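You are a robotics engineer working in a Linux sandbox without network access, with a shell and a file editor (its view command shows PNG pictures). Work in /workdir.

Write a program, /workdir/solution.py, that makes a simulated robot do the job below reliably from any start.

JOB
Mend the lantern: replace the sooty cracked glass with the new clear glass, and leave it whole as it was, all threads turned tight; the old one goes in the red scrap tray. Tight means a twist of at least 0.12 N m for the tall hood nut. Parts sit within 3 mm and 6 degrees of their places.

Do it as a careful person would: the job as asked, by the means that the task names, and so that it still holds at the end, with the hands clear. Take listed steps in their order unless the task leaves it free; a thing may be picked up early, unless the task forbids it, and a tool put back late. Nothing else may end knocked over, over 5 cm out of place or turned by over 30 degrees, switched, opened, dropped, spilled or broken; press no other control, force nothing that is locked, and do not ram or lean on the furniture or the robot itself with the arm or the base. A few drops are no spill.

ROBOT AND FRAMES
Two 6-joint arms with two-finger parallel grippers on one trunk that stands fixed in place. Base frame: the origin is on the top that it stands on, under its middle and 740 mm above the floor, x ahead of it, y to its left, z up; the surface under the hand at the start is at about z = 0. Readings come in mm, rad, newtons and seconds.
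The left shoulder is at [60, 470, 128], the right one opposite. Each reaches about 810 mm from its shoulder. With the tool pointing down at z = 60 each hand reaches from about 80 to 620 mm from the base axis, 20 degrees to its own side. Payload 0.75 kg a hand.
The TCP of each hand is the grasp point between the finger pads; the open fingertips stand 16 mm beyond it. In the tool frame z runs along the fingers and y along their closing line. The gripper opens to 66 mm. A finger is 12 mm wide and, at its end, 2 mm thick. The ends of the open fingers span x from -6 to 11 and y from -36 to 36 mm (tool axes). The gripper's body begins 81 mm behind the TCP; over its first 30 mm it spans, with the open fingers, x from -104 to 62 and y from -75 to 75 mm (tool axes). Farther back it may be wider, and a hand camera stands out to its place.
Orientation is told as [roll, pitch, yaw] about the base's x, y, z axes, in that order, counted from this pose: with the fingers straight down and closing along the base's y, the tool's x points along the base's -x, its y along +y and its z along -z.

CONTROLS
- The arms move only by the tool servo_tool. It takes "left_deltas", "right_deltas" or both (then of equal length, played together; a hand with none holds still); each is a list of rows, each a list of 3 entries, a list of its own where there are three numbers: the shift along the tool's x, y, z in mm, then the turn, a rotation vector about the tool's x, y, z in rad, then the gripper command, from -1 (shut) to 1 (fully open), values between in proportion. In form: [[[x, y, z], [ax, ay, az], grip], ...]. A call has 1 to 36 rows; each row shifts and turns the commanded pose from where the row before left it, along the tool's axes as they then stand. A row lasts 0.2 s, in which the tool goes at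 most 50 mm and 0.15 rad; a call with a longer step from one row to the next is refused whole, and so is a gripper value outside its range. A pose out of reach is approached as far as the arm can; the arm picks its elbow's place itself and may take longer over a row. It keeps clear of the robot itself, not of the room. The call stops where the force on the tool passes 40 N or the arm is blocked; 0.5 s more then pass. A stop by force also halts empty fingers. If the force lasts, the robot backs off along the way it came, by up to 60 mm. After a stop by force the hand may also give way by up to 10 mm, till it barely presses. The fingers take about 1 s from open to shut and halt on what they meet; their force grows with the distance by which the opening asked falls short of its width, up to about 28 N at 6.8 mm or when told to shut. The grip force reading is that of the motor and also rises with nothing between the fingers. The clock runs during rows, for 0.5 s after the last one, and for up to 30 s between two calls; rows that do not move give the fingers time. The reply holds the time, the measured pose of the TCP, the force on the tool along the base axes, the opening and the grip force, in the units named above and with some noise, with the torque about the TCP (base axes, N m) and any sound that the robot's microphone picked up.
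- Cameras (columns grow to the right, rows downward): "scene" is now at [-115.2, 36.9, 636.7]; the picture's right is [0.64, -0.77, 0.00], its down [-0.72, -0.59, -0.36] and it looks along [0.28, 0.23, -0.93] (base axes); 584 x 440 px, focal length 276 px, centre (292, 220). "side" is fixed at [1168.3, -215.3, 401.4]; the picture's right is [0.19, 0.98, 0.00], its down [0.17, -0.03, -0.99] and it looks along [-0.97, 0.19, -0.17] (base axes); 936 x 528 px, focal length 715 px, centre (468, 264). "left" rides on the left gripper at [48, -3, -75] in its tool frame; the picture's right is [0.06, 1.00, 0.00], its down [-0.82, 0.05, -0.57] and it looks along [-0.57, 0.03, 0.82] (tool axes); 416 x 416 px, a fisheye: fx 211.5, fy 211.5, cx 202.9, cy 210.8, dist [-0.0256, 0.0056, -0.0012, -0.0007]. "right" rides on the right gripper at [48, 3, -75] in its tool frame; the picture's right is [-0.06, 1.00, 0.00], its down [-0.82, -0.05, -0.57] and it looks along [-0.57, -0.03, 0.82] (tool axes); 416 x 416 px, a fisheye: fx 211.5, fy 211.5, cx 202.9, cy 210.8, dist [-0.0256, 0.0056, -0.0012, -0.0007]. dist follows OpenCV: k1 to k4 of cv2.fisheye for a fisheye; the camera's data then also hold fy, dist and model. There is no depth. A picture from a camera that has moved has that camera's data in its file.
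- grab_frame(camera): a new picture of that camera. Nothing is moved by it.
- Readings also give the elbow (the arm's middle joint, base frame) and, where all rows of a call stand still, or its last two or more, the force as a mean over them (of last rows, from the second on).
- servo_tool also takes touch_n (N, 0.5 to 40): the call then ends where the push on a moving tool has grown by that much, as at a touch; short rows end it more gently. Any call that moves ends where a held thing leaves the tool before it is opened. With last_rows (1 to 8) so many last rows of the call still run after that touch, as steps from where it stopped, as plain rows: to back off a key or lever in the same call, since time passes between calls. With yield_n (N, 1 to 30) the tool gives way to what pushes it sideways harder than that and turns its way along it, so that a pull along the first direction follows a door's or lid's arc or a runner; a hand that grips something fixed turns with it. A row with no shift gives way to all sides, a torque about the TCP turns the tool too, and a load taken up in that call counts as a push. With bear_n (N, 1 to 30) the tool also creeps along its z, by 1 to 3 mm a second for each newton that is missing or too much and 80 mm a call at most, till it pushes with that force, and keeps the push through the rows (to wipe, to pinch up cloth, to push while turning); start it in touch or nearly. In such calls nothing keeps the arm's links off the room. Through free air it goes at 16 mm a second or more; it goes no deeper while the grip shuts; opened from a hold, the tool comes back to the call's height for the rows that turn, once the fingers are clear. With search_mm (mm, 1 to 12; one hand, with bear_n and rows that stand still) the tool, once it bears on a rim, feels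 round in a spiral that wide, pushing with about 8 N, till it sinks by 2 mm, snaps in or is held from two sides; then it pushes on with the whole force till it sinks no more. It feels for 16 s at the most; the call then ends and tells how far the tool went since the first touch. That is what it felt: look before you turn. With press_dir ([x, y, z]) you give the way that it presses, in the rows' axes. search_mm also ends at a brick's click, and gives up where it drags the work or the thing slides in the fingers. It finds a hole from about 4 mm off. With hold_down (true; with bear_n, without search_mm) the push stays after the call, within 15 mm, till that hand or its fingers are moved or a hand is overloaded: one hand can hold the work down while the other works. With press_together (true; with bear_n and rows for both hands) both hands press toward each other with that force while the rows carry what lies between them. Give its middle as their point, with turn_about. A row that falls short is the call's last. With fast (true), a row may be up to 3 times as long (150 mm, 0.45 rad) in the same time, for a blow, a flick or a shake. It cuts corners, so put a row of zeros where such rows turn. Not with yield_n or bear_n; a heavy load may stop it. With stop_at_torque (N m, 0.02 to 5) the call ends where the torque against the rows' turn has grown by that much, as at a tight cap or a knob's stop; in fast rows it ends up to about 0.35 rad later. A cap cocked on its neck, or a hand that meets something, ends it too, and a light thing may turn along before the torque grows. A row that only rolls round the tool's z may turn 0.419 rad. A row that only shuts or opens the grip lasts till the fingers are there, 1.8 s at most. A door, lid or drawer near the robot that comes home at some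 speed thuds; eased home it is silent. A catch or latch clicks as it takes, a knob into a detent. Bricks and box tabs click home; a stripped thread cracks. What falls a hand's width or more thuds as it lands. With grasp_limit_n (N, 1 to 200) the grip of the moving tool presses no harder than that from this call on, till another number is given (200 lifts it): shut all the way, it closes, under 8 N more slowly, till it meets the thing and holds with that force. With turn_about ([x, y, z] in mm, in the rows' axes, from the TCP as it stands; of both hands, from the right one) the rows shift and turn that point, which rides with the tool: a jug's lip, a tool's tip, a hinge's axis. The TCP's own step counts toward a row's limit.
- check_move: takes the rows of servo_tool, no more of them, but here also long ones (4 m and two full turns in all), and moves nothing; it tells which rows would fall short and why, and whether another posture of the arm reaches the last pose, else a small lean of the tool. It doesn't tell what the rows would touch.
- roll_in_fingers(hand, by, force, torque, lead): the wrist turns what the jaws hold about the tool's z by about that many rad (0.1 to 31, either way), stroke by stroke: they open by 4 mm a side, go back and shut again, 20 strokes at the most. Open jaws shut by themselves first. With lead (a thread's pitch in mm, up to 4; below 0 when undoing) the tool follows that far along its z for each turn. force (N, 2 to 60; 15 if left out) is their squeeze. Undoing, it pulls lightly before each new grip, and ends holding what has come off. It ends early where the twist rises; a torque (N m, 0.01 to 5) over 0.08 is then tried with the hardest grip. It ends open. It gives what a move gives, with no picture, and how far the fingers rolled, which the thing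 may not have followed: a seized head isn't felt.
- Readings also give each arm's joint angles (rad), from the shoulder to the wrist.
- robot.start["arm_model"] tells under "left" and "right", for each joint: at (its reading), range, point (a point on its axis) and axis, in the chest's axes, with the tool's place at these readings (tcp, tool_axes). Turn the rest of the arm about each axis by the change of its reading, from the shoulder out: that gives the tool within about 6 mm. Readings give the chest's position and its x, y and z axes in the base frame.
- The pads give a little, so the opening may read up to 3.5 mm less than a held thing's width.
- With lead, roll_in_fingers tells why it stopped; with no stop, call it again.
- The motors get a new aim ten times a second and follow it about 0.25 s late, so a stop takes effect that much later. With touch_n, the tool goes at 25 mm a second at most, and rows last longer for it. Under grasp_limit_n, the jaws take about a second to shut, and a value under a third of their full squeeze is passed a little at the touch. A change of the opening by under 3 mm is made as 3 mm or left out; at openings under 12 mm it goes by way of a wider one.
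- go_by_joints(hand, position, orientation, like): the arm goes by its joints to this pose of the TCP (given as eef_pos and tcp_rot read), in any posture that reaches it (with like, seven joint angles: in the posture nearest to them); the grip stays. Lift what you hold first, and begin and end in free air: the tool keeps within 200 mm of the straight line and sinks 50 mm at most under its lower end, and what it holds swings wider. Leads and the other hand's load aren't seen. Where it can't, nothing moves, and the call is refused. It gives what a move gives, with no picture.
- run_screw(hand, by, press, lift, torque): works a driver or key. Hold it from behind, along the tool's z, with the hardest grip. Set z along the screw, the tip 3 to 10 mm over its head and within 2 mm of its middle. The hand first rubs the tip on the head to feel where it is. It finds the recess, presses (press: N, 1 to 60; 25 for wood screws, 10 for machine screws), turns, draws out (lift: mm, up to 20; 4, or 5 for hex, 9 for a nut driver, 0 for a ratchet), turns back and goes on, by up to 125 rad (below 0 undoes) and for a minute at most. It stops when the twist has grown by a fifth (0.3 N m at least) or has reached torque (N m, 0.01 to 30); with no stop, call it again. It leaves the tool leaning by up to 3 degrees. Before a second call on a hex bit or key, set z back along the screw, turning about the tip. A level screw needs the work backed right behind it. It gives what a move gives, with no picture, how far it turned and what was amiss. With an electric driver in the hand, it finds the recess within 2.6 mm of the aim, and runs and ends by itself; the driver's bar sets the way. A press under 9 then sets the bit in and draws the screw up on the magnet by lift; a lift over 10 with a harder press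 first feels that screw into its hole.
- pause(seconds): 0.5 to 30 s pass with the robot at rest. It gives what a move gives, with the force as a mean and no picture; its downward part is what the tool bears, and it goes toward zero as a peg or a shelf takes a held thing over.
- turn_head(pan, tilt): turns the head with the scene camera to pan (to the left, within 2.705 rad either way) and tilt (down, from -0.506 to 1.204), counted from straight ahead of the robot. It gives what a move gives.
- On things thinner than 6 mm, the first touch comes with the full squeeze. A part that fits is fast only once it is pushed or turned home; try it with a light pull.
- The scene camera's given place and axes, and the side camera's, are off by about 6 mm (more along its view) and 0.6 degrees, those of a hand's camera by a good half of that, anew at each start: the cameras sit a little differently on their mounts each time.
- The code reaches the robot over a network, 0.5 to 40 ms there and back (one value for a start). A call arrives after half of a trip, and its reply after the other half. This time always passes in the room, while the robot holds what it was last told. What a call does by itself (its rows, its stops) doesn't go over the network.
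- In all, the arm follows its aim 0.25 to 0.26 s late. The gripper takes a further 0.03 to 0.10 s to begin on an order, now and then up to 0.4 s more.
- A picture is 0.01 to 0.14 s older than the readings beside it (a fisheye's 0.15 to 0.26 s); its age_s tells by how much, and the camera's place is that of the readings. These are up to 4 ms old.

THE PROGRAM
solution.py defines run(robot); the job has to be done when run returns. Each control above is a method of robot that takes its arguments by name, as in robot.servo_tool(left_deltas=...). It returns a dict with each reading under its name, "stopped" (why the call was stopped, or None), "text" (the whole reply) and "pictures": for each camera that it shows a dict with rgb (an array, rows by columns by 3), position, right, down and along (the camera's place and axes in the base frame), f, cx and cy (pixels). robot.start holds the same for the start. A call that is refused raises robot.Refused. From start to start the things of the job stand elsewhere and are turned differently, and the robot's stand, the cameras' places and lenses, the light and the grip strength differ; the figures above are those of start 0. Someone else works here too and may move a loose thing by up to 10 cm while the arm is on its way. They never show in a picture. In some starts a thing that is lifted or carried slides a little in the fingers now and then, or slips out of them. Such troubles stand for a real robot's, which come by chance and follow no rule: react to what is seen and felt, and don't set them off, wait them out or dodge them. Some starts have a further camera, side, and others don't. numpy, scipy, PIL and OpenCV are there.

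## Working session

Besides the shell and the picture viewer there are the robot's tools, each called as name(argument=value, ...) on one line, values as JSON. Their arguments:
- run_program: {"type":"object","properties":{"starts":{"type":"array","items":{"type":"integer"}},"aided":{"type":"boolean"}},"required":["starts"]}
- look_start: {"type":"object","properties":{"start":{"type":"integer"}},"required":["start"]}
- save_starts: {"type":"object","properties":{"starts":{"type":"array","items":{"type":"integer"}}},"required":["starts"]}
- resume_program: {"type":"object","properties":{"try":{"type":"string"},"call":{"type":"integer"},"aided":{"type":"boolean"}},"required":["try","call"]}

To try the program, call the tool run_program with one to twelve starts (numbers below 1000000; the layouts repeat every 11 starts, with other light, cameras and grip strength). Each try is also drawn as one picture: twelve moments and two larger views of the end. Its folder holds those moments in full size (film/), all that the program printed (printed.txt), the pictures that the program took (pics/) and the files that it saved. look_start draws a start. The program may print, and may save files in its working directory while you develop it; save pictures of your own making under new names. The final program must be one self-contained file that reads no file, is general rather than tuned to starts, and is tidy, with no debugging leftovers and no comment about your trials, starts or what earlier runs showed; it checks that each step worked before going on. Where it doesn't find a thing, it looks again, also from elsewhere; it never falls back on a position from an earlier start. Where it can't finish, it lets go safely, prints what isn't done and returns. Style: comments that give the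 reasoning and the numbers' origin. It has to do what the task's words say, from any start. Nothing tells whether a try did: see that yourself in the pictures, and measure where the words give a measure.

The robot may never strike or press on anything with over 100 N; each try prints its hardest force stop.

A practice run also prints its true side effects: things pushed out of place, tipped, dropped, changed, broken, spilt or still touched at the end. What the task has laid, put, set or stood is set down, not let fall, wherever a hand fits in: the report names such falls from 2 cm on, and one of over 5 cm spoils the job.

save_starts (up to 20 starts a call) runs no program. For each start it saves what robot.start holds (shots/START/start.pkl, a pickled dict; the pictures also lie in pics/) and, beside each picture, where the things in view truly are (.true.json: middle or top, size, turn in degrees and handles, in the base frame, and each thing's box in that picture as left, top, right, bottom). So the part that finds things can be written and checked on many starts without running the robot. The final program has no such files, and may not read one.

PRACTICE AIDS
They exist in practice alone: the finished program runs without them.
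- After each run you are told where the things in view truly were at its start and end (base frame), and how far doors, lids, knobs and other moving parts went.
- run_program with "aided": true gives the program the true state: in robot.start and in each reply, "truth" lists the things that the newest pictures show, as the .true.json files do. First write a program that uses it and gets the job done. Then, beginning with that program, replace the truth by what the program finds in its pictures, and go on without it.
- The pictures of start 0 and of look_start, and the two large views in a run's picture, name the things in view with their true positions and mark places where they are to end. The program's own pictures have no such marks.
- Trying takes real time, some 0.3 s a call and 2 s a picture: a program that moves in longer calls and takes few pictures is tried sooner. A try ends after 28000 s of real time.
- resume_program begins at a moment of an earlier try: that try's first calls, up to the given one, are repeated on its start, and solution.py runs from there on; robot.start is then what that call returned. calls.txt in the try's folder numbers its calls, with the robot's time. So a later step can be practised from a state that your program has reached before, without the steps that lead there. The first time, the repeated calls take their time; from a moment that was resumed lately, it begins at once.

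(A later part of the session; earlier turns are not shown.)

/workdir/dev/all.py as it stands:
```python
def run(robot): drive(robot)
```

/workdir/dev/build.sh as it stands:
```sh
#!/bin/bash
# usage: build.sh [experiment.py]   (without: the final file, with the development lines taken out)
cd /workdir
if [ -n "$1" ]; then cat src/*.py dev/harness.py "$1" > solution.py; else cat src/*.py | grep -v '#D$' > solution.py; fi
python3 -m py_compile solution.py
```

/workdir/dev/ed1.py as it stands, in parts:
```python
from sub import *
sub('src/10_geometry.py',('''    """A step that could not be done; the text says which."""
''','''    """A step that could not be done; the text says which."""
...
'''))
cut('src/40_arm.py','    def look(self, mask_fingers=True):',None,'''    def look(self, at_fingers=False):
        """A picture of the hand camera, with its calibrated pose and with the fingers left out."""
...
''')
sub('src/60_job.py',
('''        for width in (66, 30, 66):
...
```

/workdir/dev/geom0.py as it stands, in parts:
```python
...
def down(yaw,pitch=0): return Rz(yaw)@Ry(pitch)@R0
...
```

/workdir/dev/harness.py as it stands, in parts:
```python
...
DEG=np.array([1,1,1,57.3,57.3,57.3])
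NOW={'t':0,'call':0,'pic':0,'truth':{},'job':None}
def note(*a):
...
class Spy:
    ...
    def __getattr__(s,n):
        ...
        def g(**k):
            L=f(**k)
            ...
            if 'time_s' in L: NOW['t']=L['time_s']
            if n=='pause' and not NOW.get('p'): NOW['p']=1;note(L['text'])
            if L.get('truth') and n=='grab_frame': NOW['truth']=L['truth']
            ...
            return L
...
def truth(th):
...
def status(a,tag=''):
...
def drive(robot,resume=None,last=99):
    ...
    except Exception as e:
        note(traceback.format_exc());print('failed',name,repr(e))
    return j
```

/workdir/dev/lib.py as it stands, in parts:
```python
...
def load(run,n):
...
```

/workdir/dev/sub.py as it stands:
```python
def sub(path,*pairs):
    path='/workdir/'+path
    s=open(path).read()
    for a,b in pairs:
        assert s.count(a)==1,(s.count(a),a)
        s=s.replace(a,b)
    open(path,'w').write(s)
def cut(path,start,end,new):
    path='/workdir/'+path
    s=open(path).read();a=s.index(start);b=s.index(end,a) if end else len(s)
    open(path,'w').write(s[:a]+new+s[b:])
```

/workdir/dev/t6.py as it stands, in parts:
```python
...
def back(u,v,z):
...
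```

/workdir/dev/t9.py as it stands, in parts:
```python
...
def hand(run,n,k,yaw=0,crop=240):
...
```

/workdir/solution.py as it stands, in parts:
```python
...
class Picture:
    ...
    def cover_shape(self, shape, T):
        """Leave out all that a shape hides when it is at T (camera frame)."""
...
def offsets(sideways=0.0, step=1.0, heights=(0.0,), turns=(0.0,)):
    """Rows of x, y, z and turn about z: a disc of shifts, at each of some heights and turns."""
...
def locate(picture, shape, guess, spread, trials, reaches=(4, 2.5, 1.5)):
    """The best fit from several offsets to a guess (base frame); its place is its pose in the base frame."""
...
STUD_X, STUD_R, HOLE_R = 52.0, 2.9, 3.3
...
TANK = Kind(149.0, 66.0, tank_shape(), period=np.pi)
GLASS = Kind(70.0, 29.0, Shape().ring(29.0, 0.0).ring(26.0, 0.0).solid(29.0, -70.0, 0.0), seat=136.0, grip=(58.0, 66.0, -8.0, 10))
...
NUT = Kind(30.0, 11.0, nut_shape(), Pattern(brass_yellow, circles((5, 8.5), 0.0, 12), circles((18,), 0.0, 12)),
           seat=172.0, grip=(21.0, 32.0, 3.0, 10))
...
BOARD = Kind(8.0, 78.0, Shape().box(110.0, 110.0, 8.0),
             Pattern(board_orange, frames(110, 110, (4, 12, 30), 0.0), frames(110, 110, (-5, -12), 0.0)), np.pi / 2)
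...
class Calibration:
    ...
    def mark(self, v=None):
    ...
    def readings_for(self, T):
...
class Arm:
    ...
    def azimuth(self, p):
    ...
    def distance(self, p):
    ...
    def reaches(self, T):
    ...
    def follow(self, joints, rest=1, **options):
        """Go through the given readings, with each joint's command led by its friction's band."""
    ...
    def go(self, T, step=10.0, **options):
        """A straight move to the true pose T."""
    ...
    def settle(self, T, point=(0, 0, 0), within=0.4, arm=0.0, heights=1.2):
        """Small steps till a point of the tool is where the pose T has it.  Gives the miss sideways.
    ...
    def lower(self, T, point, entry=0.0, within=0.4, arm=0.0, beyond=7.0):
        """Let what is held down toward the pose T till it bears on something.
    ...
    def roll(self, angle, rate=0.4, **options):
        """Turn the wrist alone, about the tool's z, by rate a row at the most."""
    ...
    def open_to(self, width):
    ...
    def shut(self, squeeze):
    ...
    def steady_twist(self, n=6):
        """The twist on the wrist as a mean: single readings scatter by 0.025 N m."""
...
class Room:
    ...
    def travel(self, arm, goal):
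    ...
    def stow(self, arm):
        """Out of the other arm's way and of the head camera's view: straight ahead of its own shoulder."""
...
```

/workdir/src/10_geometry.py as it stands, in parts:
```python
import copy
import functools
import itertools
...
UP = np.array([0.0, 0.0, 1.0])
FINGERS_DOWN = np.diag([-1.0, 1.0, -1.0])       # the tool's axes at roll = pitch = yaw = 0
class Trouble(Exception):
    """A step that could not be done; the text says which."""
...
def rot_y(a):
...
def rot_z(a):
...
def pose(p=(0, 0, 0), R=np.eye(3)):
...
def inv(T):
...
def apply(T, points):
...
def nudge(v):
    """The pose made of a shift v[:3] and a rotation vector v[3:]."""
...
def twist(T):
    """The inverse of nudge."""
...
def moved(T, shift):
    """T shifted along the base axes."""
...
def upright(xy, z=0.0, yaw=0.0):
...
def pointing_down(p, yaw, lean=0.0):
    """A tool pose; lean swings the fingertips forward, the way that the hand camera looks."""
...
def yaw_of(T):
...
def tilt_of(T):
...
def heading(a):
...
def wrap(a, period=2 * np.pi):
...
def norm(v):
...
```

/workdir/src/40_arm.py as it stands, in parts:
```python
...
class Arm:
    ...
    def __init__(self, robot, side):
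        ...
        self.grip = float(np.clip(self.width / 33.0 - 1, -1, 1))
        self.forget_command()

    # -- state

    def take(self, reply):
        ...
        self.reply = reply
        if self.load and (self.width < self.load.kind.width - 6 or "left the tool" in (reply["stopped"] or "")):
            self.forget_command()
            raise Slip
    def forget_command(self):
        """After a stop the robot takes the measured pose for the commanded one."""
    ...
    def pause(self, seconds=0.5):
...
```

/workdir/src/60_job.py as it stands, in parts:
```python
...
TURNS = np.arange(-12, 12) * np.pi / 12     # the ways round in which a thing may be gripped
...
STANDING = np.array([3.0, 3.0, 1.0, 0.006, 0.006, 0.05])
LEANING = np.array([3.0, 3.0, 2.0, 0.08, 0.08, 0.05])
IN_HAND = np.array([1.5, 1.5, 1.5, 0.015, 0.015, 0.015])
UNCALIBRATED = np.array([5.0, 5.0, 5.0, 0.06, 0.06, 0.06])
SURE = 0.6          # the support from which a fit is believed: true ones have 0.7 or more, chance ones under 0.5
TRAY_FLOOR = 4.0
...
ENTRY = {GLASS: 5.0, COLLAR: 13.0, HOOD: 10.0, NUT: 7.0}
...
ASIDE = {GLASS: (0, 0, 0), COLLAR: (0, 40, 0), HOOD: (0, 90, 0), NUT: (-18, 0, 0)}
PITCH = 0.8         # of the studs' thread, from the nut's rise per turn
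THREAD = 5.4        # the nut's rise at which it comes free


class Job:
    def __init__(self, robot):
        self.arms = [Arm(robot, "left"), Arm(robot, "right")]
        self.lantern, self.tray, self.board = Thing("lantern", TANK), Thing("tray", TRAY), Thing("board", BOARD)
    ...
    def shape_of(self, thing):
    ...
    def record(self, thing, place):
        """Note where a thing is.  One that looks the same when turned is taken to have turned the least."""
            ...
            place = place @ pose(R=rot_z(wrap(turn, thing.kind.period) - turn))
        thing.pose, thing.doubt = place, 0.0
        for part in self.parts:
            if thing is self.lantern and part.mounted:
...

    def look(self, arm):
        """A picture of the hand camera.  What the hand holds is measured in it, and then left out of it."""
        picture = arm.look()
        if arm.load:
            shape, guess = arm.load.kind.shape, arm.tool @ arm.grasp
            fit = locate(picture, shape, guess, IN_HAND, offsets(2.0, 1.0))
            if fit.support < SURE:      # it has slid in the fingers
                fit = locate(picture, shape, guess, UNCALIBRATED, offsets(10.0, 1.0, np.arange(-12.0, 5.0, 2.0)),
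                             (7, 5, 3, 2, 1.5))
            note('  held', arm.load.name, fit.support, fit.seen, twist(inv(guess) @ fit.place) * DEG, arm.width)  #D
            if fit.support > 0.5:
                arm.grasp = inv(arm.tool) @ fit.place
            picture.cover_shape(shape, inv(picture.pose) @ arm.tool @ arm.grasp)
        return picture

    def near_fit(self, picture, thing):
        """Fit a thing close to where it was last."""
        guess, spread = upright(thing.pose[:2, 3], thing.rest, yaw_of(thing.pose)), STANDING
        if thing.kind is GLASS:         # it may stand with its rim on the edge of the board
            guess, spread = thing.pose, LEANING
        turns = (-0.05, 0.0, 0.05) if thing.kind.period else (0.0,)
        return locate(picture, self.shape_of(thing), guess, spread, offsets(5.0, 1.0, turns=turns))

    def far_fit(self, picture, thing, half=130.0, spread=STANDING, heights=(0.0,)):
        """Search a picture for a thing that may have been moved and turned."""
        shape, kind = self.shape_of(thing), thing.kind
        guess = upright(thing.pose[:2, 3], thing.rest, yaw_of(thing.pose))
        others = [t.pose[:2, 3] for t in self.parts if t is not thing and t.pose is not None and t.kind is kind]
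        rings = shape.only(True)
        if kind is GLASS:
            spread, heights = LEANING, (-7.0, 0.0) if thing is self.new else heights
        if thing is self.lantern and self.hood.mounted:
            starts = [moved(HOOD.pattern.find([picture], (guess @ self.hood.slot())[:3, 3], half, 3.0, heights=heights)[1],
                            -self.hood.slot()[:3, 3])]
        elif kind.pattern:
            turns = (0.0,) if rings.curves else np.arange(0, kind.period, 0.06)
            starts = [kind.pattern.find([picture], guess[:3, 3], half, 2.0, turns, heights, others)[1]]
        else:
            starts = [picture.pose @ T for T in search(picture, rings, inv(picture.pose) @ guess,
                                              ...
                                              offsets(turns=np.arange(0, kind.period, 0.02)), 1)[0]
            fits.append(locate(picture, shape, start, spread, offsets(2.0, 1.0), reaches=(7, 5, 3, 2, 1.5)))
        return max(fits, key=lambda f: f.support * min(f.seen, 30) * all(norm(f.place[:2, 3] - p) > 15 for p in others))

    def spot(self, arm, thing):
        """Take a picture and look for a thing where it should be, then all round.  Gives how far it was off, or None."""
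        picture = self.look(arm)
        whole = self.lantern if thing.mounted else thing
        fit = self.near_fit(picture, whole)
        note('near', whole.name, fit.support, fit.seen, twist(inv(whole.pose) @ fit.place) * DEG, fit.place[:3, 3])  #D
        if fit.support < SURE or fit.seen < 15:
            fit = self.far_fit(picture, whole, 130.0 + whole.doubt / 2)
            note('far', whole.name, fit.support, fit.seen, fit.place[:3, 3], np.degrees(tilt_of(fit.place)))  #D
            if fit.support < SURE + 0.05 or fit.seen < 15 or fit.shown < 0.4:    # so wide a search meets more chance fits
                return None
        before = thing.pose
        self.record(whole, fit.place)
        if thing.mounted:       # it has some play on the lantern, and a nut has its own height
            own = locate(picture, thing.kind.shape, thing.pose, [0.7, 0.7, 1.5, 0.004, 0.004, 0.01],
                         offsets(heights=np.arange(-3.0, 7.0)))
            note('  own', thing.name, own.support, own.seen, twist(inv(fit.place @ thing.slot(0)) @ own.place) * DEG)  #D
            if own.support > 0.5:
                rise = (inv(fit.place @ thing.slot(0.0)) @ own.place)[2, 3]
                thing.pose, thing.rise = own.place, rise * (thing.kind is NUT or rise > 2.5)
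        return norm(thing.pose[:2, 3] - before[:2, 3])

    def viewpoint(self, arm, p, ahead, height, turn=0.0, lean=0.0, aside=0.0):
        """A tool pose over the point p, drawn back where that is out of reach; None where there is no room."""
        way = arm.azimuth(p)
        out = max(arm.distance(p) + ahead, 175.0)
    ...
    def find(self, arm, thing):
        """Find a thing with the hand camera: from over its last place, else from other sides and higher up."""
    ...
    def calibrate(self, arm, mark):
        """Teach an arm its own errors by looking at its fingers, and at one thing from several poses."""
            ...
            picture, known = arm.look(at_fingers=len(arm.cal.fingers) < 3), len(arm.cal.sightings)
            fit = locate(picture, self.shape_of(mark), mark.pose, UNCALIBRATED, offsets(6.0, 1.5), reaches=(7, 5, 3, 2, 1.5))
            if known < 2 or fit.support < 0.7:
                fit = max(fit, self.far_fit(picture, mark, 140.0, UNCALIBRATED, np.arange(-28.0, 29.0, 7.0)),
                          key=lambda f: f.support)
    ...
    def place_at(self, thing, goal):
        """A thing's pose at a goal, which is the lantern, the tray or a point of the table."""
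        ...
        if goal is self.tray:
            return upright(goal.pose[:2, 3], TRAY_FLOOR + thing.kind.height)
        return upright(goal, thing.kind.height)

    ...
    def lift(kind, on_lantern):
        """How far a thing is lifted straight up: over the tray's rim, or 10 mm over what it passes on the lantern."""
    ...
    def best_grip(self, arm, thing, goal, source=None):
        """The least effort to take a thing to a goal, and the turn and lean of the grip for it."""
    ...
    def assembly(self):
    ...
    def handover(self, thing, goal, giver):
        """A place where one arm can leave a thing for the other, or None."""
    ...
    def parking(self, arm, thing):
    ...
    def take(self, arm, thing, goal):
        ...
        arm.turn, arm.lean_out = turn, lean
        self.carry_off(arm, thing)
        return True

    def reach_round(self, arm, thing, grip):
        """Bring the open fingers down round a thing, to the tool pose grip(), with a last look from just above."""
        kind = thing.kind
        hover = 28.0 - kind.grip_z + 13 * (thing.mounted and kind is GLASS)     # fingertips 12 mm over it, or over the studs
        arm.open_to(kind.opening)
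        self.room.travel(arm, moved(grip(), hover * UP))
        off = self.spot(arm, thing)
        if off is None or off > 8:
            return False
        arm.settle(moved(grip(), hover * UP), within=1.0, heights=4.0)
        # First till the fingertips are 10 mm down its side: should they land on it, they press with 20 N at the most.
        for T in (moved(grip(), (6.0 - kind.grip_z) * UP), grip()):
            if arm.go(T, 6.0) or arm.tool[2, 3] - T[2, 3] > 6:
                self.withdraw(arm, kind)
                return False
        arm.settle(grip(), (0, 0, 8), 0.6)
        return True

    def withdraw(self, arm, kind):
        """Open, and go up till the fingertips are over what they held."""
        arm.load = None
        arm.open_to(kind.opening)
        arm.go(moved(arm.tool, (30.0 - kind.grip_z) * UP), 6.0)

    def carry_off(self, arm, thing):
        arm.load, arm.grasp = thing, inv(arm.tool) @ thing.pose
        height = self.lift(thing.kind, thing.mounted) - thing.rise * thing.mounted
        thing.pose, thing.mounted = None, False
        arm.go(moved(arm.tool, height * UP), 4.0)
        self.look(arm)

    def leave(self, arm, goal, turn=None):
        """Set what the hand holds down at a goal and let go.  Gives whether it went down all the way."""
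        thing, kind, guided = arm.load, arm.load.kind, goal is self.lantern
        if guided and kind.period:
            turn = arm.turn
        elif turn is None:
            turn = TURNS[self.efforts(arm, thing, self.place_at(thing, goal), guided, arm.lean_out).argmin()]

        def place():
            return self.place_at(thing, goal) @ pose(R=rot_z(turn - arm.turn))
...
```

```bash
cd /workdir/dev; cat > ed2.py <<'E'
from sub import *
P='src/60_job.py'
cut(P,'PITCH = 0.8 ','class Job:','''PITCH = 0.8         # of the studs' thread, from the nut's rise per turn
THREAD = 5.2        # the nut's rise at which it comes free; it is then still 1.8 mm down on the stud's tip
TIGHT = 0.12        # N m, as the job asks
HARDEST = 200       # as a grasp limit: none


''')
cut(P,'    def look(self, arm):','    def far_fit(','''    def look(self, arm):
        """A picture of the hand camera.  What the hand holds is measured in it, and then left out of it."""
        picture = arm.look()
        if arm.load:
            shape, guess = arm.load.kind.shape, arm.tool @ arm.grasp
            fit = locate(picture, shape, guess, IN_HAND, offsets(2.0, 1.0, (-2.0, 0.0, 2.0)))
            if fit.support < 0.7:       # it may have slid in the fingers, or swung about the line between them
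                swung = [arm.tool @ PADS @ pose(R=rot_y(a)) @ inv(PADS) @ arm.grasp for a in (0, -0.12, 0.12, -0.25, 0.25)]
                other = max((locate(picture, shape, T, ASKEW, offsets(10.0, 1.0, np.arange(-12.0, 5.0, 2.0)), WIDE)
                             for T in swung), key=lambda f: f.support * min(f.seen, 30))
                fit = other if other.support > fit.support + 0.08 else fit
            note('  held', arm.load.name, fit.support, fit.seen, twist(inv(guess) @ fit.place) * DEG, arm.width)  #D
            if fit.support > 0.5:
                arm.grasp = inv(arm.tool) @ fit.place
            picture.cover_shape(shape, inv(picture.pose) @ arm.tool @ arm.grasp)
        return picture

    def near_fit(self, picture, thing):
        """Fit a thing close to where it was last."""
        guess, spread = upright(thing.pose[:2, 3], thing.rest, yaw_of(thing.pose)), STANDING
        if thing.kind is GLASS or tilt_of(thing.pose) > 0.06:       # it may stand on the edge of something
            guess, spread = thing.pose, LEANING
        turns = (-0.05, 0.0, 0.05) if thing.kind.period else (0.0,)
        return locate(picture, self.shape_of(thing), guess, spread, offsets(5.0, 1.0, turns=turns))

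    def own_fit(self, picture, part):
        """Fit a part on the lantern by itself: it has some play there, a nut has its own height, and it may not be home."""
        shape = part.kind.shape
        fit = locate(picture, shape, part.pose, SEATED, offsets(heights=np.arange(-3.0, 7.0)))
        if fit.support < SURE:
            tilted = [part.pose @ nudge([0, 0, 0, *(tilt * heading(way)), 0]) for tilt, way in
                      [(0.0, 0.0)] + [(0.12, way) for way in np.arange(4) * np.pi / 2]]
            trials = offsets(10.0, 1.0, np.arange(-2.0, 16.0, 2.0), (-0.1, 0.0, 0.1) if part.kind.period else (0.0,))
            other = max((locate(picture, shape, T, ASKEW, trials, WIDE) for T in tilted), key=lambda f: f.support * min(f.seen, 30))
            fit = other if other.support > max(fit.support + 0.15, SURE) else fit
        return fit

''')
sub(P,
('''IN_HAND = np.array([1.5, 1.5, 1.5, 0.015, 0.015, 0.015])
UNCALIBRATED = np.array([5.0, 5.0, 5.0, 0.06, 0.06, 0.06])
''','''SEATED = np.array([0.7, 0.7, 1.5, 0.004, 0.004, 0.01])
IN_HAND = np.array([1.5, 1.5, 1.5, 0.015, 0.015, 0.015])
ASKEW = np.array([5.0, 5.0, 5.0, 0.06, 0.06, 0.06])
WIDE = (7, 5, 3, 2, 1.5)    # px, the reaches of the search for edges from a poor guess
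PADS = pose([0, 0, 8])      # the middle of where the pads hold a thing, in the tool frame
'''),
('''            spread, heights = LEANING, (-7.0, 0.0) if thing is self.new else heights
''','''            spread, heights = LEANING, GLASS.height + np.array([0.0, TRAY_FLOOR, BOARD.height]) - thing.rest
'''),
('''offsets(2.0, 1.0), reaches=(7, 5, 3, 2, 1.5)))
        return max(fits''','''offsets(2.0, 1.0), WIDE))
        return max(fits'''),
('''mark.pose, UNCALIBRATED, offsets(6.0, 1.5), reaches=(7, 5, 3, 2, 1.5))''','''mark.pose, ASKEW, offsets(6.0, 1.5), WIDE)'''),
('''mark, 140.0, UNCALIBRATED,''','''mark, 140.0, ASKEW,'''),
('''        thing.pose, thing.doubt = place, 0.0
''','''        thing.pose = place
'''))
cut(P,'    def spot(self','    def viewpoint(','''    def spot(self, arm, thing):
        """Take a picture and look for a thing where it should be, then all round.  Gives how far it was off, or None."""
        picture = self.look(arm)
        whole = self.lantern if thing.mounted else thing
        fit = self.near_fit(picture, whole)
        note('near', whole.name, fit.support, fit.seen, twist(inv(whole.pose) @ fit.place) * DEG, fit.place[:3, 3])  #D
        if fit.support < SURE or fit.seen < 15:
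            fit = self.far_fit(picture, whole, 130.0 + whole.doubt / 2, LEANING if whole.doubt else STANDING)
            note('far', whole.name, fit.support, fit.seen, fit.shown, fit.place[:3, 3], np.degrees(tilt_of(fit.place)), truth(whole))  #D
            if fit.support < SURE + 0.05 or fit.seen < 15 or fit.shown < 0.4:    # so wide a search meets more chance fits
                return None
        before = thing.pose
        self.record(whole, fit.place)
        if thing.mounted:
            own = self.own_fit(picture, thing)
            note('  own', thing.name, own.support, own.seen, twist(inv(self.place_at(thing, whole)) @ own.place) * DEG)  #D
            if own.support > 0.5:
                rise = (inv(self.place_at(thing, whole)) @ own.place)[2, 3]
                thing.pose, thing.rise = own.place, rise * (thing.kind is NUT or rise > 2.5)
            elif thing.doubt:
                return None
        thing.doubt = 0.0
        return norm(thing.pose[:2, 3] - before[:2, 3])

''')
cut(P,'    def reach_round(self',None,'''    def reach_round(self, arm, thing, grip):
        """Bring the open fingers down round a thing, to the tool pose grip(), with a last look from just above."""
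        kind = thing.kind
        hover = 28.0 - kind.grip_z + 13 * (thing.mounted and kind is GLASS)     # fingertips 12 mm over it, or over the studs
        arm.open_to(kind.opening)
        self.room.travel(arm, moved(grip(), hover * UP))
        off = self.spot(arm, thing)
        if off is None or off > 8:
            return False
        arm.settle(moved(grip(), hover * UP), within=1.0, heights=4.0)
        # First till the fingertips are 10 mm down its side: should they land on it, they press with 20 N at the most.
        for T in (moved(grip(), (6.0 - kind.grip_z) * UP), grip()):
            if arm.go(T, 6.0) or arm.tool[2, 3] - T[2, 3] > 6:
                self.withdraw(arm, kind)
                return False
        arm.settle(grip(), PADS[:3, 3], 0.6)
        return True

    def withdraw(self, arm, kind):
        """Open, and go up till the fingertips are over what they held."""
        arm.open_to(kind.opening)
        arm.go(moved(arm.tool, (30.0 - kind.grip_z) * UP), 6.0)

    @staticmethod
    def hold(arm, thing):
        """From now on a thing counts as being in the hand."""
        arm.load, arm.grasp = thing, inv(arm.tool) @ thing.pose
        thing.pose, thing.mounted = None, False

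    def release(self, arm, goal):
        """From now on what the hand held counts as standing at a goal; the next look has to bear that out."""
        thing, arm.load = arm.load, None
        thing.pose, thing.mounted, thing.doubt = arm.tool @ arm.grasp, goal is self.lantern, 2.0
        thing.rest, thing.rise = self.place_at(thing, goal)[2, 3], THREAD * (thing.mounted and thing.kind is NUT)

    def offer(self, arm, goal, turn, attempt=0):
        """Let what the hand holds down at a goal till it bears.  Gives its height over its place, or None.

        turn is the grip's turn in the frame of that place.
        """
        thing, kind, guided = arm.load, arm.load.kind, goal is self.lantern
        top, entry = self.lift(kind, guided), ENTRY[kind] if guided else 0.0
        # After two misses the aim itself is likely to be off, so it is varied by about the holes' play.
        aside = 0.8 * heading(2.1 * attempt) * (attempt >= 2)

        def tool(height):
            return moved(self.place_at(thing, goal) @ pose(R=rot_z(turn - arm.turn)) @ inv(arm.grasp), [*aside, height])

        if isinstance(goal, Thing) and not any(self.sight_past(arm, goal, lambda: tool(top + 3)) for _ in range(4)):
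            return None
        self.room.travel(arm, tool(top))
        if not guided:
            self.look(arm)
        if top > entry + 16:
            arm.settle(tool(top), within=1.0, heights=4.0)
            arm.go(tool(entry + 12), 6.0)
            if guided:
                self.spot(arm, goal)
        bottom = apply(arm.grasp, (0, 0, -kind.height))
        height = arm.lower(tool(0.0), bottom, entry, 0.3 if guided else 2.0, STUD_X * bool(guided and kind.period))
        status(arm, 'lowered %.1f' % height)  #D
        return height

    def leave(self, arm, goal):
        """Set what the hand holds down at a goal and let go.  Gives whether it went down all the way."""
        thing, kind, guided = arm.load, arm.load.kind, goal is self.lantern
        for attempt in range(7 if guided else 2):
            efforts = self.efforts(arm, thing, self.place_at(thing, goal), guided, arm.lean_out)
            height = self.offer(arm, goal, arm.turn if guided and kind.period else TURNS[efforts.argmin()], attempt)
            if height is None:
                break
            if height < (2.0 if guided else 6.0):       # away from the lantern the arm's heights are good to 3 mm
                self.release(arm, goal)
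                self.withdraw(arm, kind)
                if self.spot(arm, thing) is None:
                    self.find(arm, thing)
                note('left', thing.name, thing.pose[:3, 3], thing.rise, truth(thing), truth(self.lantern))  #D
                return True
            arm.go(moved(arm.tool, (self.lift(kind, guided) - height) * UP), 4.0)
        return False

    def park(self, arm, place=None):
        """Set what the hand holds down on the table."""
        for _ in range(3):
            place = self.parking(arm, arm.load) if place is None else place
            if self.leave(arm, place):
                return
            self.room.bare &= norm(self.room.grid - place) > 50         # something lies there after all
            place = None
        raise Trouble("the %s cannot be set down" % arm.load.name)

    def sight_past(self, arm, goal, over):
        """Look at a goal past what the hand holds, from beside the tool pose over().  Gives whether it is still there."""
        shift = np.array(ASIDE[arm.load.kind] if goal is self.lantern else (0, 70, 0))
        views = [moved(over(), over()[:3, :3] @ (shift * [1, s, 1]) * [1, 1, 0]) for s in (1, -1)]
        views = [T for T in views if arm.reaches(T)] or [over()]
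        gaps = self.room.gaps(arm, [arm.cal.readings_for(T) for T in views], self.assembly())
        self.room.travel(arm, views[np.argmax(np.minimum(gaps, 50) - [0.01 * arm.distance(T[:3, 3]) for T in views])])
        off = self.spot(arm, goal)
        if off is None:
            self.find(arm, goal)
        return off is not None and off < 8

    def bring(self, thing, goal=None):
        """Take a thing to the lantern, to the tray, or (with no goal) to a free place on the table."""
        for _ in range(10):
            if self.arrived(thing, goal):
                return
            arm, stop = self.choose_arm(thing, goal) if goal else (self.main, self.parking(self.main, thing))
            note('bring', thing.name, arm.side, getattr(stop, 'name', stop))  #D
            if not arm.calibrated:
                self.calibrate(arm, min((self.tray, self.board), key=lambda mark: arm.distance(mark.pose[:3, 3])))
            if stop is self.tray:
                self.find(arm, stop)
            self.find(arm, thing)
            if self.take(arm, thing, stop):
                if not isinstance(stop, Thing):
                    self.park(arm, stop)
                elif not self.leave(arm, stop):         # a new grip may do better
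                    self.park(arm)
        raise Trouble("the %s does not get to its place" % thing.name)

    def choose_arm(self, thing, goal):
        """The arm for a thing's next move, and where it takes it: to the goal, or to where the other arm takes over."""
        efforts = [self.best_grip(arm, thing, goal)[0] + 2 * (not arm.calibrated) for arm in self.arms]
        if min(efforts) < np.inf:
            return self.arms[int(np.argmin(efforts))], goal
        giver = min(self.arms, key=lambda arm: arm.distance(thing.pose[:3, 3]))
        stop = self.handover(thing, goal, giver)
        if stop is None:
            raise Trouble("no way is found to get the %s to the %s" % (thing.name, goal.name))
        return giver, stop

    def arrived(self, thing, goal):
        """Whether a thing was last seen at its goal: within the job's 3 mm and 6 degrees, or clear of the tray's walls."""
        if goal is None or thing.mounted != (goal is self.lantern):
            return goal is None and not thing.mounted
        off = apply(inv(self.place_at(thing, goal)), thing.pose[:3, 3])
        if goal is self.tray:
            return np.all(np.abs(off) < [34, 24, 8]) and tilt_of(thing.pose) < 0.1
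        return norm(off) < 2.8 and tilt_of(thing.pose) < 0.08 and abs(goal.pose[2, 3] - TANK.height) < 4

    def recover(self):
        """Find again what has slipped out of a hand: on its place on the lantern, or else on the table."""
        arm = next(arm for arm in self.arms if arm.load)
        thing, last = arm.load, arm.tool @ arm.grasp
        note('SLIP', thing.name, last[:3, 3])  #D
        arm.load = None
        arm.open_to(thing.kind.opening)
        arm.go(moved(arm.tool, 30 * UP), 6.0)
        slot = self.place_at(thing, self.lantern)
        if norm(last[:2, 3] - slot[:2, 3]) < 25:
            thing.pose, thing.mounted, thing.doubt, thing.rise = slot, True, 5.0, THREAD * (thing.kind is NUT)
            try:
                return self.find(arm, thing)
            except Trouble:
                pass
        thing.rest = thing.kind.height
        thing.pose, thing.mounted, thing.doubt = upright(last[:2, 3], thing.rest, yaw_of(last)), False, 30.0
        self.find(arm, thing)
        note('found', thing.name, thing.pose[:3, 3], truth(thing))  #D

    # -- the nuts.  The wrist turns them in strokes; a roll above 0 turns a nut down.

    def sweep(self, arm, nut):
        """The least and the greatest yaw between which the hand can turn freely over a nut."""
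        p = self.place_at(nut, self.lantern)[:3, 3] + NUT.grip_z * UP
        yaws = arm.azimuth(p) + np.linspace(-2.7, 2.7, 37)      # the wrist's range, less its reading's error
        free = self.room.gaps(arm, [arm.cal.readings_for(pointing_down(p, yaw)) for yaw in yaws], self.assembly() + [nut]) > 15
        runs = [[yaw for yaw, _ in run] for clear, run in itertools.groupby(zip(yaws, free), key=lambda pair: pair[1]) if clear]
        longest = max(runs, key=len, default=[])
        if len(longest) < 6:
            raise Trouble("there is no room to turn the " + nut.name)
        return longest[0], longest[-1]

    def grip_nut(self, arm, nut, way, squeeze):
        """Shut the fingers squarely on a nut on its stud, for a stroke down (way 1) or up (-1).  Gives the stroke's angle."""
        def grip():
            return pointing_down(nut.pose[:3, 3] + NUT.grip_z * UP, yaws[way > 0])

        for _ in range(6):
            if arm.grip == -1:          # still shut on it from the last stroke
                yaws = self.sweep(arm, nut)
                arm.open_to(NUT.opening)
                arm.roll(arm.links.sign * (arm.cal.readings_for(grip())[5] - arm.q[5]))
            else:
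                self.find(arm, nut)
                yaws = self.sweep(arm, nut)
                if not self.reach_round(arm, nut, grip):
                    continue
            # A few newtons sideways shift the whole lantern, so every stroke starts from a new look.
            if self.spot(arm, nut) is not None and norm(arm.miss(grip(), PADS[:3, 3])[0][:2]) < 6:
                miss = arm.settle(grip(), PADS[:3, 3], 0.45)  #D
                arm.settle(grip(), PADS[:3, 3], 0.45) if False else None  #X
                arm.shut(squeeze)
                note('gripped', nut.name, 'miss', miss, 'rise', nut.rise, 'w', arm.width, truth(nut), truth(self.lantern))  #D
                if abs(arm.width - NUT.width) < 4:
                    return yaws[1] - yaws[0]
            self.withdraw(arm, NUT)
        raise Trouble("the %s cannot be gripped" % nut.name)

    def held_rise(self, arm):
        """How far the nut in the hand is over its seat, by a new picture in which the lantern may be tipped."""
        picture = self.look(arm)
        fit = locate(picture, self.shape_of(self.lantern), self.lantern.pose, LEANING, offsets(8.0, 1.0, (0.0, 2.0, 4.0)), WIDE)
        lantern = fit.place if fit.support > 0.5 else self.lantern.pose
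        rise = (inv(lantern @ arm.load.slot(0.0)) @ arm.tool @ arm.grasp)[2, 3]
        note('held rise', rise, fit.support, fit.seen, fit.place[2, 3], np.degrees(tilt_of(fit.place)), truth(arm.load))  #D
        return rise

    def comes_away(self, arm):
        """Try the nut in the hand with a light pull.  One that is fast is left on its stud, still gripped.

        A free nut rises from the hood as far as the hand does.  On a fast one the fingers slide, or the lantern tips.
        """
        nut, before, z = arm.load, self.held_rise(arm), arm.tool[2, 3]
        for _ in range(4):
            if arm.tool[2, 3] < z + 4.5:
                arm.go(moved(arm.tool, (z + 6.0 - arm.tool[2, 3]) * UP), 2.0)
        lifted = arm.tool[2, 3] - z
        if self.held_rise(arm) - before > lifted / 2:
            return True
        arm.go(moved(arm.tool, -lifted * UP), 2.0)
        self.release(arm, self.lantern)
        nut.rise, nut.doubt = before, 0.0
        nut.pose = self.lantern.pose @ nut.slot()
        return False

    def hold_nut(self, arm, nut):
        """Count the gripped nut as being in the hand."""
        arm.turn, arm.lean_out = wrap(yaw_of(arm.tool @ pose(R=FINGERS_DOWN)) - yaw_of(nut.pose)), 0.0
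        self.hold(arm, nut)

    def take_off(self, nut):
        """Turn a nut off its stud and stand it on the table."""
        arm, turned = self.main, 0.0
        if nut.mounted and nut.rise < 1.5:
            # A tight nut lets go within 0.7 rad.  Pressed down meanwhile, the lantern does not turn along.
            self.grip_nut(arm, nut, -1, HARDEST)
            arm.roll(-0.7, 0.1, bear_n=6)
            status(arm, 'broke')  #D
        while nut.mounted:
            angle = self.grip_nut(arm, nut, -1, NUT.squeeze)
            arm.roll(-angle)
            turned += PITCH * angle / (2 * np.pi)
            # The fingers must not open on a free nut, so the pulls begin early: its rise is measured to about 0.3 mm.
            if max(nut.rise + PITCH * angle / (2 * np.pi), turned - 1.0) > THREAD - 0.6:
                self.hold_nut(arm, nut)
                if self.comes_away(arm):
                    arm.go(moved(arm.tool, 12 * UP), 4.0)
                    self.park(arm)
                elif turned > 3 * THREAD:
                    raise Trouble("the %s does not come off" % nut.name)

    def set_on(self, nut):
        """Set a nut on its stud and give it a first stroke, till a pull shows that its thread has taken."""
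        arm = self.main
        for attempt in range(12):
            if nut.mounted:             # it has slipped on to its stud
                angle = self.grip_nut(arm, nut, 1, NUT.squeeze)
                self.hold_nut(arm, nut)
            else:
                if not arm.load:
                    self.find(arm, nut)
                    if not self.take(arm, nut, self.lantern):
                        continue
                low, high = self.sweep(arm, nut)
                angle = high - low
                if self.offer(arm, self.lantern, high - yaw_of(self.lantern.pose), attempt) is None:
                    continue
            if self.held_rise(arm) < (THREAD + ENTRY[NUT]) / 2:         # else it stands on the stud's top
                arm.roll(angle)
            if not self.comes_away(arm):
                return
            arm.go(moved(arm.tool, 6 * UP), 4.0)
            if attempt % 4 == 3:        # a new grip may do better
                self.park(arm)
        raise Trouble("the thread of the %s does not take" % nut.name)

    def tighten(self, nut):
        """Run a nut down and turn it tight.

        Its twist rises over the last radian.  At about 0.18 N m the lantern turns along on the table, which spares the
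        thread.  A twist that the nut bears for some seconds is proof of its tightness, since it would give way else.
        """
        arm, idle, twists = self.main, [], []
        for _ in range(40):
            angle = self.grip_nut(arm, nut, 1, NUT.squeeze)
            if nut.rise > 1.6:          # a stroke's 0.7 mm, and twice the error of the measured rise
                if not arm.roll(angle, stop_at_torque=0.1):
                    idle.append(arm.steady_twist(3))
                continue
            arm.shut(HARDEST)
            friction = np.clip(np.median(idle or [0.03]), 0.0, 0.05)       # the wrist's own, as a free nut shows it
            while angle > 0.3:
                step = 0.05 if twists and twists[-1] > 0.05 else 0.3
                arm.roll(step)
                angle -= step
                twists.append((arm.steady_twist() if arm.twisting > friction + 0.04 else arm.twisting) - friction)
                note('twist %.3f' % twists[-1], 'friction %.3f' % friction, step)  #D
                # Aim a quarter over what is asked; settle for less only when the lantern has begun to follow.
                if np.mean(twists[-3:]) > 1.25 * TIGHT or sum(t > 1.08 * TIGHT for t in twists) >= 7:
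                    self.withdraw(arm, NUT)
                    self.find(arm, nut)
                    note('TIGHT', nut.name, nut.rise, truth(nut), truth(self.lantern))  #D
                    if nut.rise > 2.0:
                        raise Trouble("the %s has stuck above its seat" % nut.name)
                    return
            if sum(t > 0.7 * TIGHT for t in twists) > 20:
                break
        raise Trouble("the %s does not get tight" % nut.name)

    # -- the whole

    def steps(self):
        """What is to be done, in order.  A step that is begun again takes up from the state that it finds."""
        yield "find the things", self.survey
        yield "look the lantern over", lambda: self.calibrate(self.main, self.lantern)
        for nut in self.nuts:
            yield "take off the " + nut.name, functools.partial(self.take_off, nut)
        for part in (self.hood, self.collar):
            yield "take off the " + part.name, functools.partial(self.bring, part)
        yield "put the old glass in the tray", functools.partial(self.bring, self.old, self.tray)
        for part in (self.new, self.collar, self.hood):
            yield "put on the " + part.name, functools.partial(self.bring, part, self.lantern)
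        for nut in self.nuts:
            yield "put on the " + nut.name, functools.partial(self.set_on, nut)
            yield "tighten the " + nut.name, functools.partial(self.tighten, nut)
        yield "take the hands away", lambda: self.room.stow(self.main)

    def do(self, step):
        for _ in range(6):
            try:
                return step()
            except Slip:
                self.recover()
        raise Trouble("things keep slipping out of the fingers")

    def let_go(self):
        """Leave the work safely: what is held goes on the table, and the open hands draw back."""
        for arm in self.arms:
            with contextlib.suppress(Trouble, Slip, arm.robot.Refused):
                if arm.load:
                    self.park(arm)
            with contextlib.suppress(Trouble, Slip, arm.robot.Refused):
                if arm.load:            # no free place is in reach: down where it is, till it bears
                    place = upright((arm.tool @ arm.grasp)[:2, 3], arm.load.kind.height, yaw_of(arm.tool @ arm.grasp))
                    arm.lower(place @ inv(arm.grasp), PADS[:3, 3], within=5.0)
            arm.load = None
            with contextlib.suppress(Trouble, arm.robot.Refused):
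                if arm.grip == -1:
                    arm.open_to(min(arm.width + 12, 66))
                    arm.go(moved(arm.tool, 35 * UP), 6.0)
                self.room.stow(arm)


def run(robot):
    job = Job(robot)
    steps = list(job.steps())
    for i, (_, step) in enumerate(steps):
        try:
            job.do(step)
        except (Trouble, robot.Refused) as trouble:
            job.let_go()
            print("Stopped: %s.  Not done: %s." % (trouble, "; ".join(name for name, _ in steps[i:])))
            return
    print("The lantern is mended, both nuts are tight, and the old glass is in the tray.")
''')
sub(P,('''                miss = arm.settle(grip(), PADS[:3, 3], 0.45)  #D
                arm.settle(grip(), PADS[:3, 3], 0.45) if False else None  #X
''','''                arm.settle(grip(), PADS[:3, 3], 0.45)
                miss = norm(arm.miss(grip(), PADS[:3, 3])[0][:2])  #D
'''),
('''        self.carry_off(arm, thing)
        return True
''','''        height = self.lift(kind, thing.mounted) - thing.rise * thing.mounted
        self.hold(arm, thing)
        arm.go(moved(arm.tool, height * UP), 4.0)
        self.look(arm)
        return True
'''))
sub('src/10_geometry.py',('import copy\n','import contextlib\nimport copy\n'))
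sub('dev/harness.py',('            step()\n','            j.do(step)\n'),
("print('failed',name,repr(e))","print('failed',name,repr(e));j.let_go()"),
("if n=='pause' and not NOW.get('p'): NOW['p']=1;note(L['text'])","pass"))
E
python3 ed2.py; cd ..; dev/build.sh dev/all.py; python3 -m pyflakes solution.py 2>/dev/null | head; grep -n "UNCALIBRATED\|carry_off" src/*.py
```

```text
(no output)
```

```bash
cd /workdir/dev; cat > ed3.py <<'E'
from sub import *
sub('src/40_arm.py',
('''        if self.load and (self.width < self.load.kind.width - 6 or "left the tool" in (reply["stopped"] or "")):
''','''        if self.load and self.width < self.load.kind.width - 6:
'''),
('''                self.forget_command()
                return self.reply["stopped"] or "out of reach"
''','''                why = self.reply["stopped"] or "out of reach"
                self.forget_command()
                if self.load:
                    self.pause(1.0)     # if it has slipped out, the fingers show that by shutting
                return why
'''))
sub('src/60_job.py',
('''        arm.open_to(thing.kind.opening)
        arm.go(moved(arm.tool, 30 * UP), 6.0)
''','''        arm.go(moved(arm.tool, 30 * UP), 6.0)       # before they open: the shut fingers may be inside a tube
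        arm.open_to(thing.kind.opening)
'''),
('''TRAY_FLOOR + thing.kind.height)
''','''TRAY_FLOOR + thing.kind.height, yaw_of(goal.pose))
'''))
E
python3 ed3.py; cd ..; dev/build.sh dev/all.py
```

```text
(no output)
```

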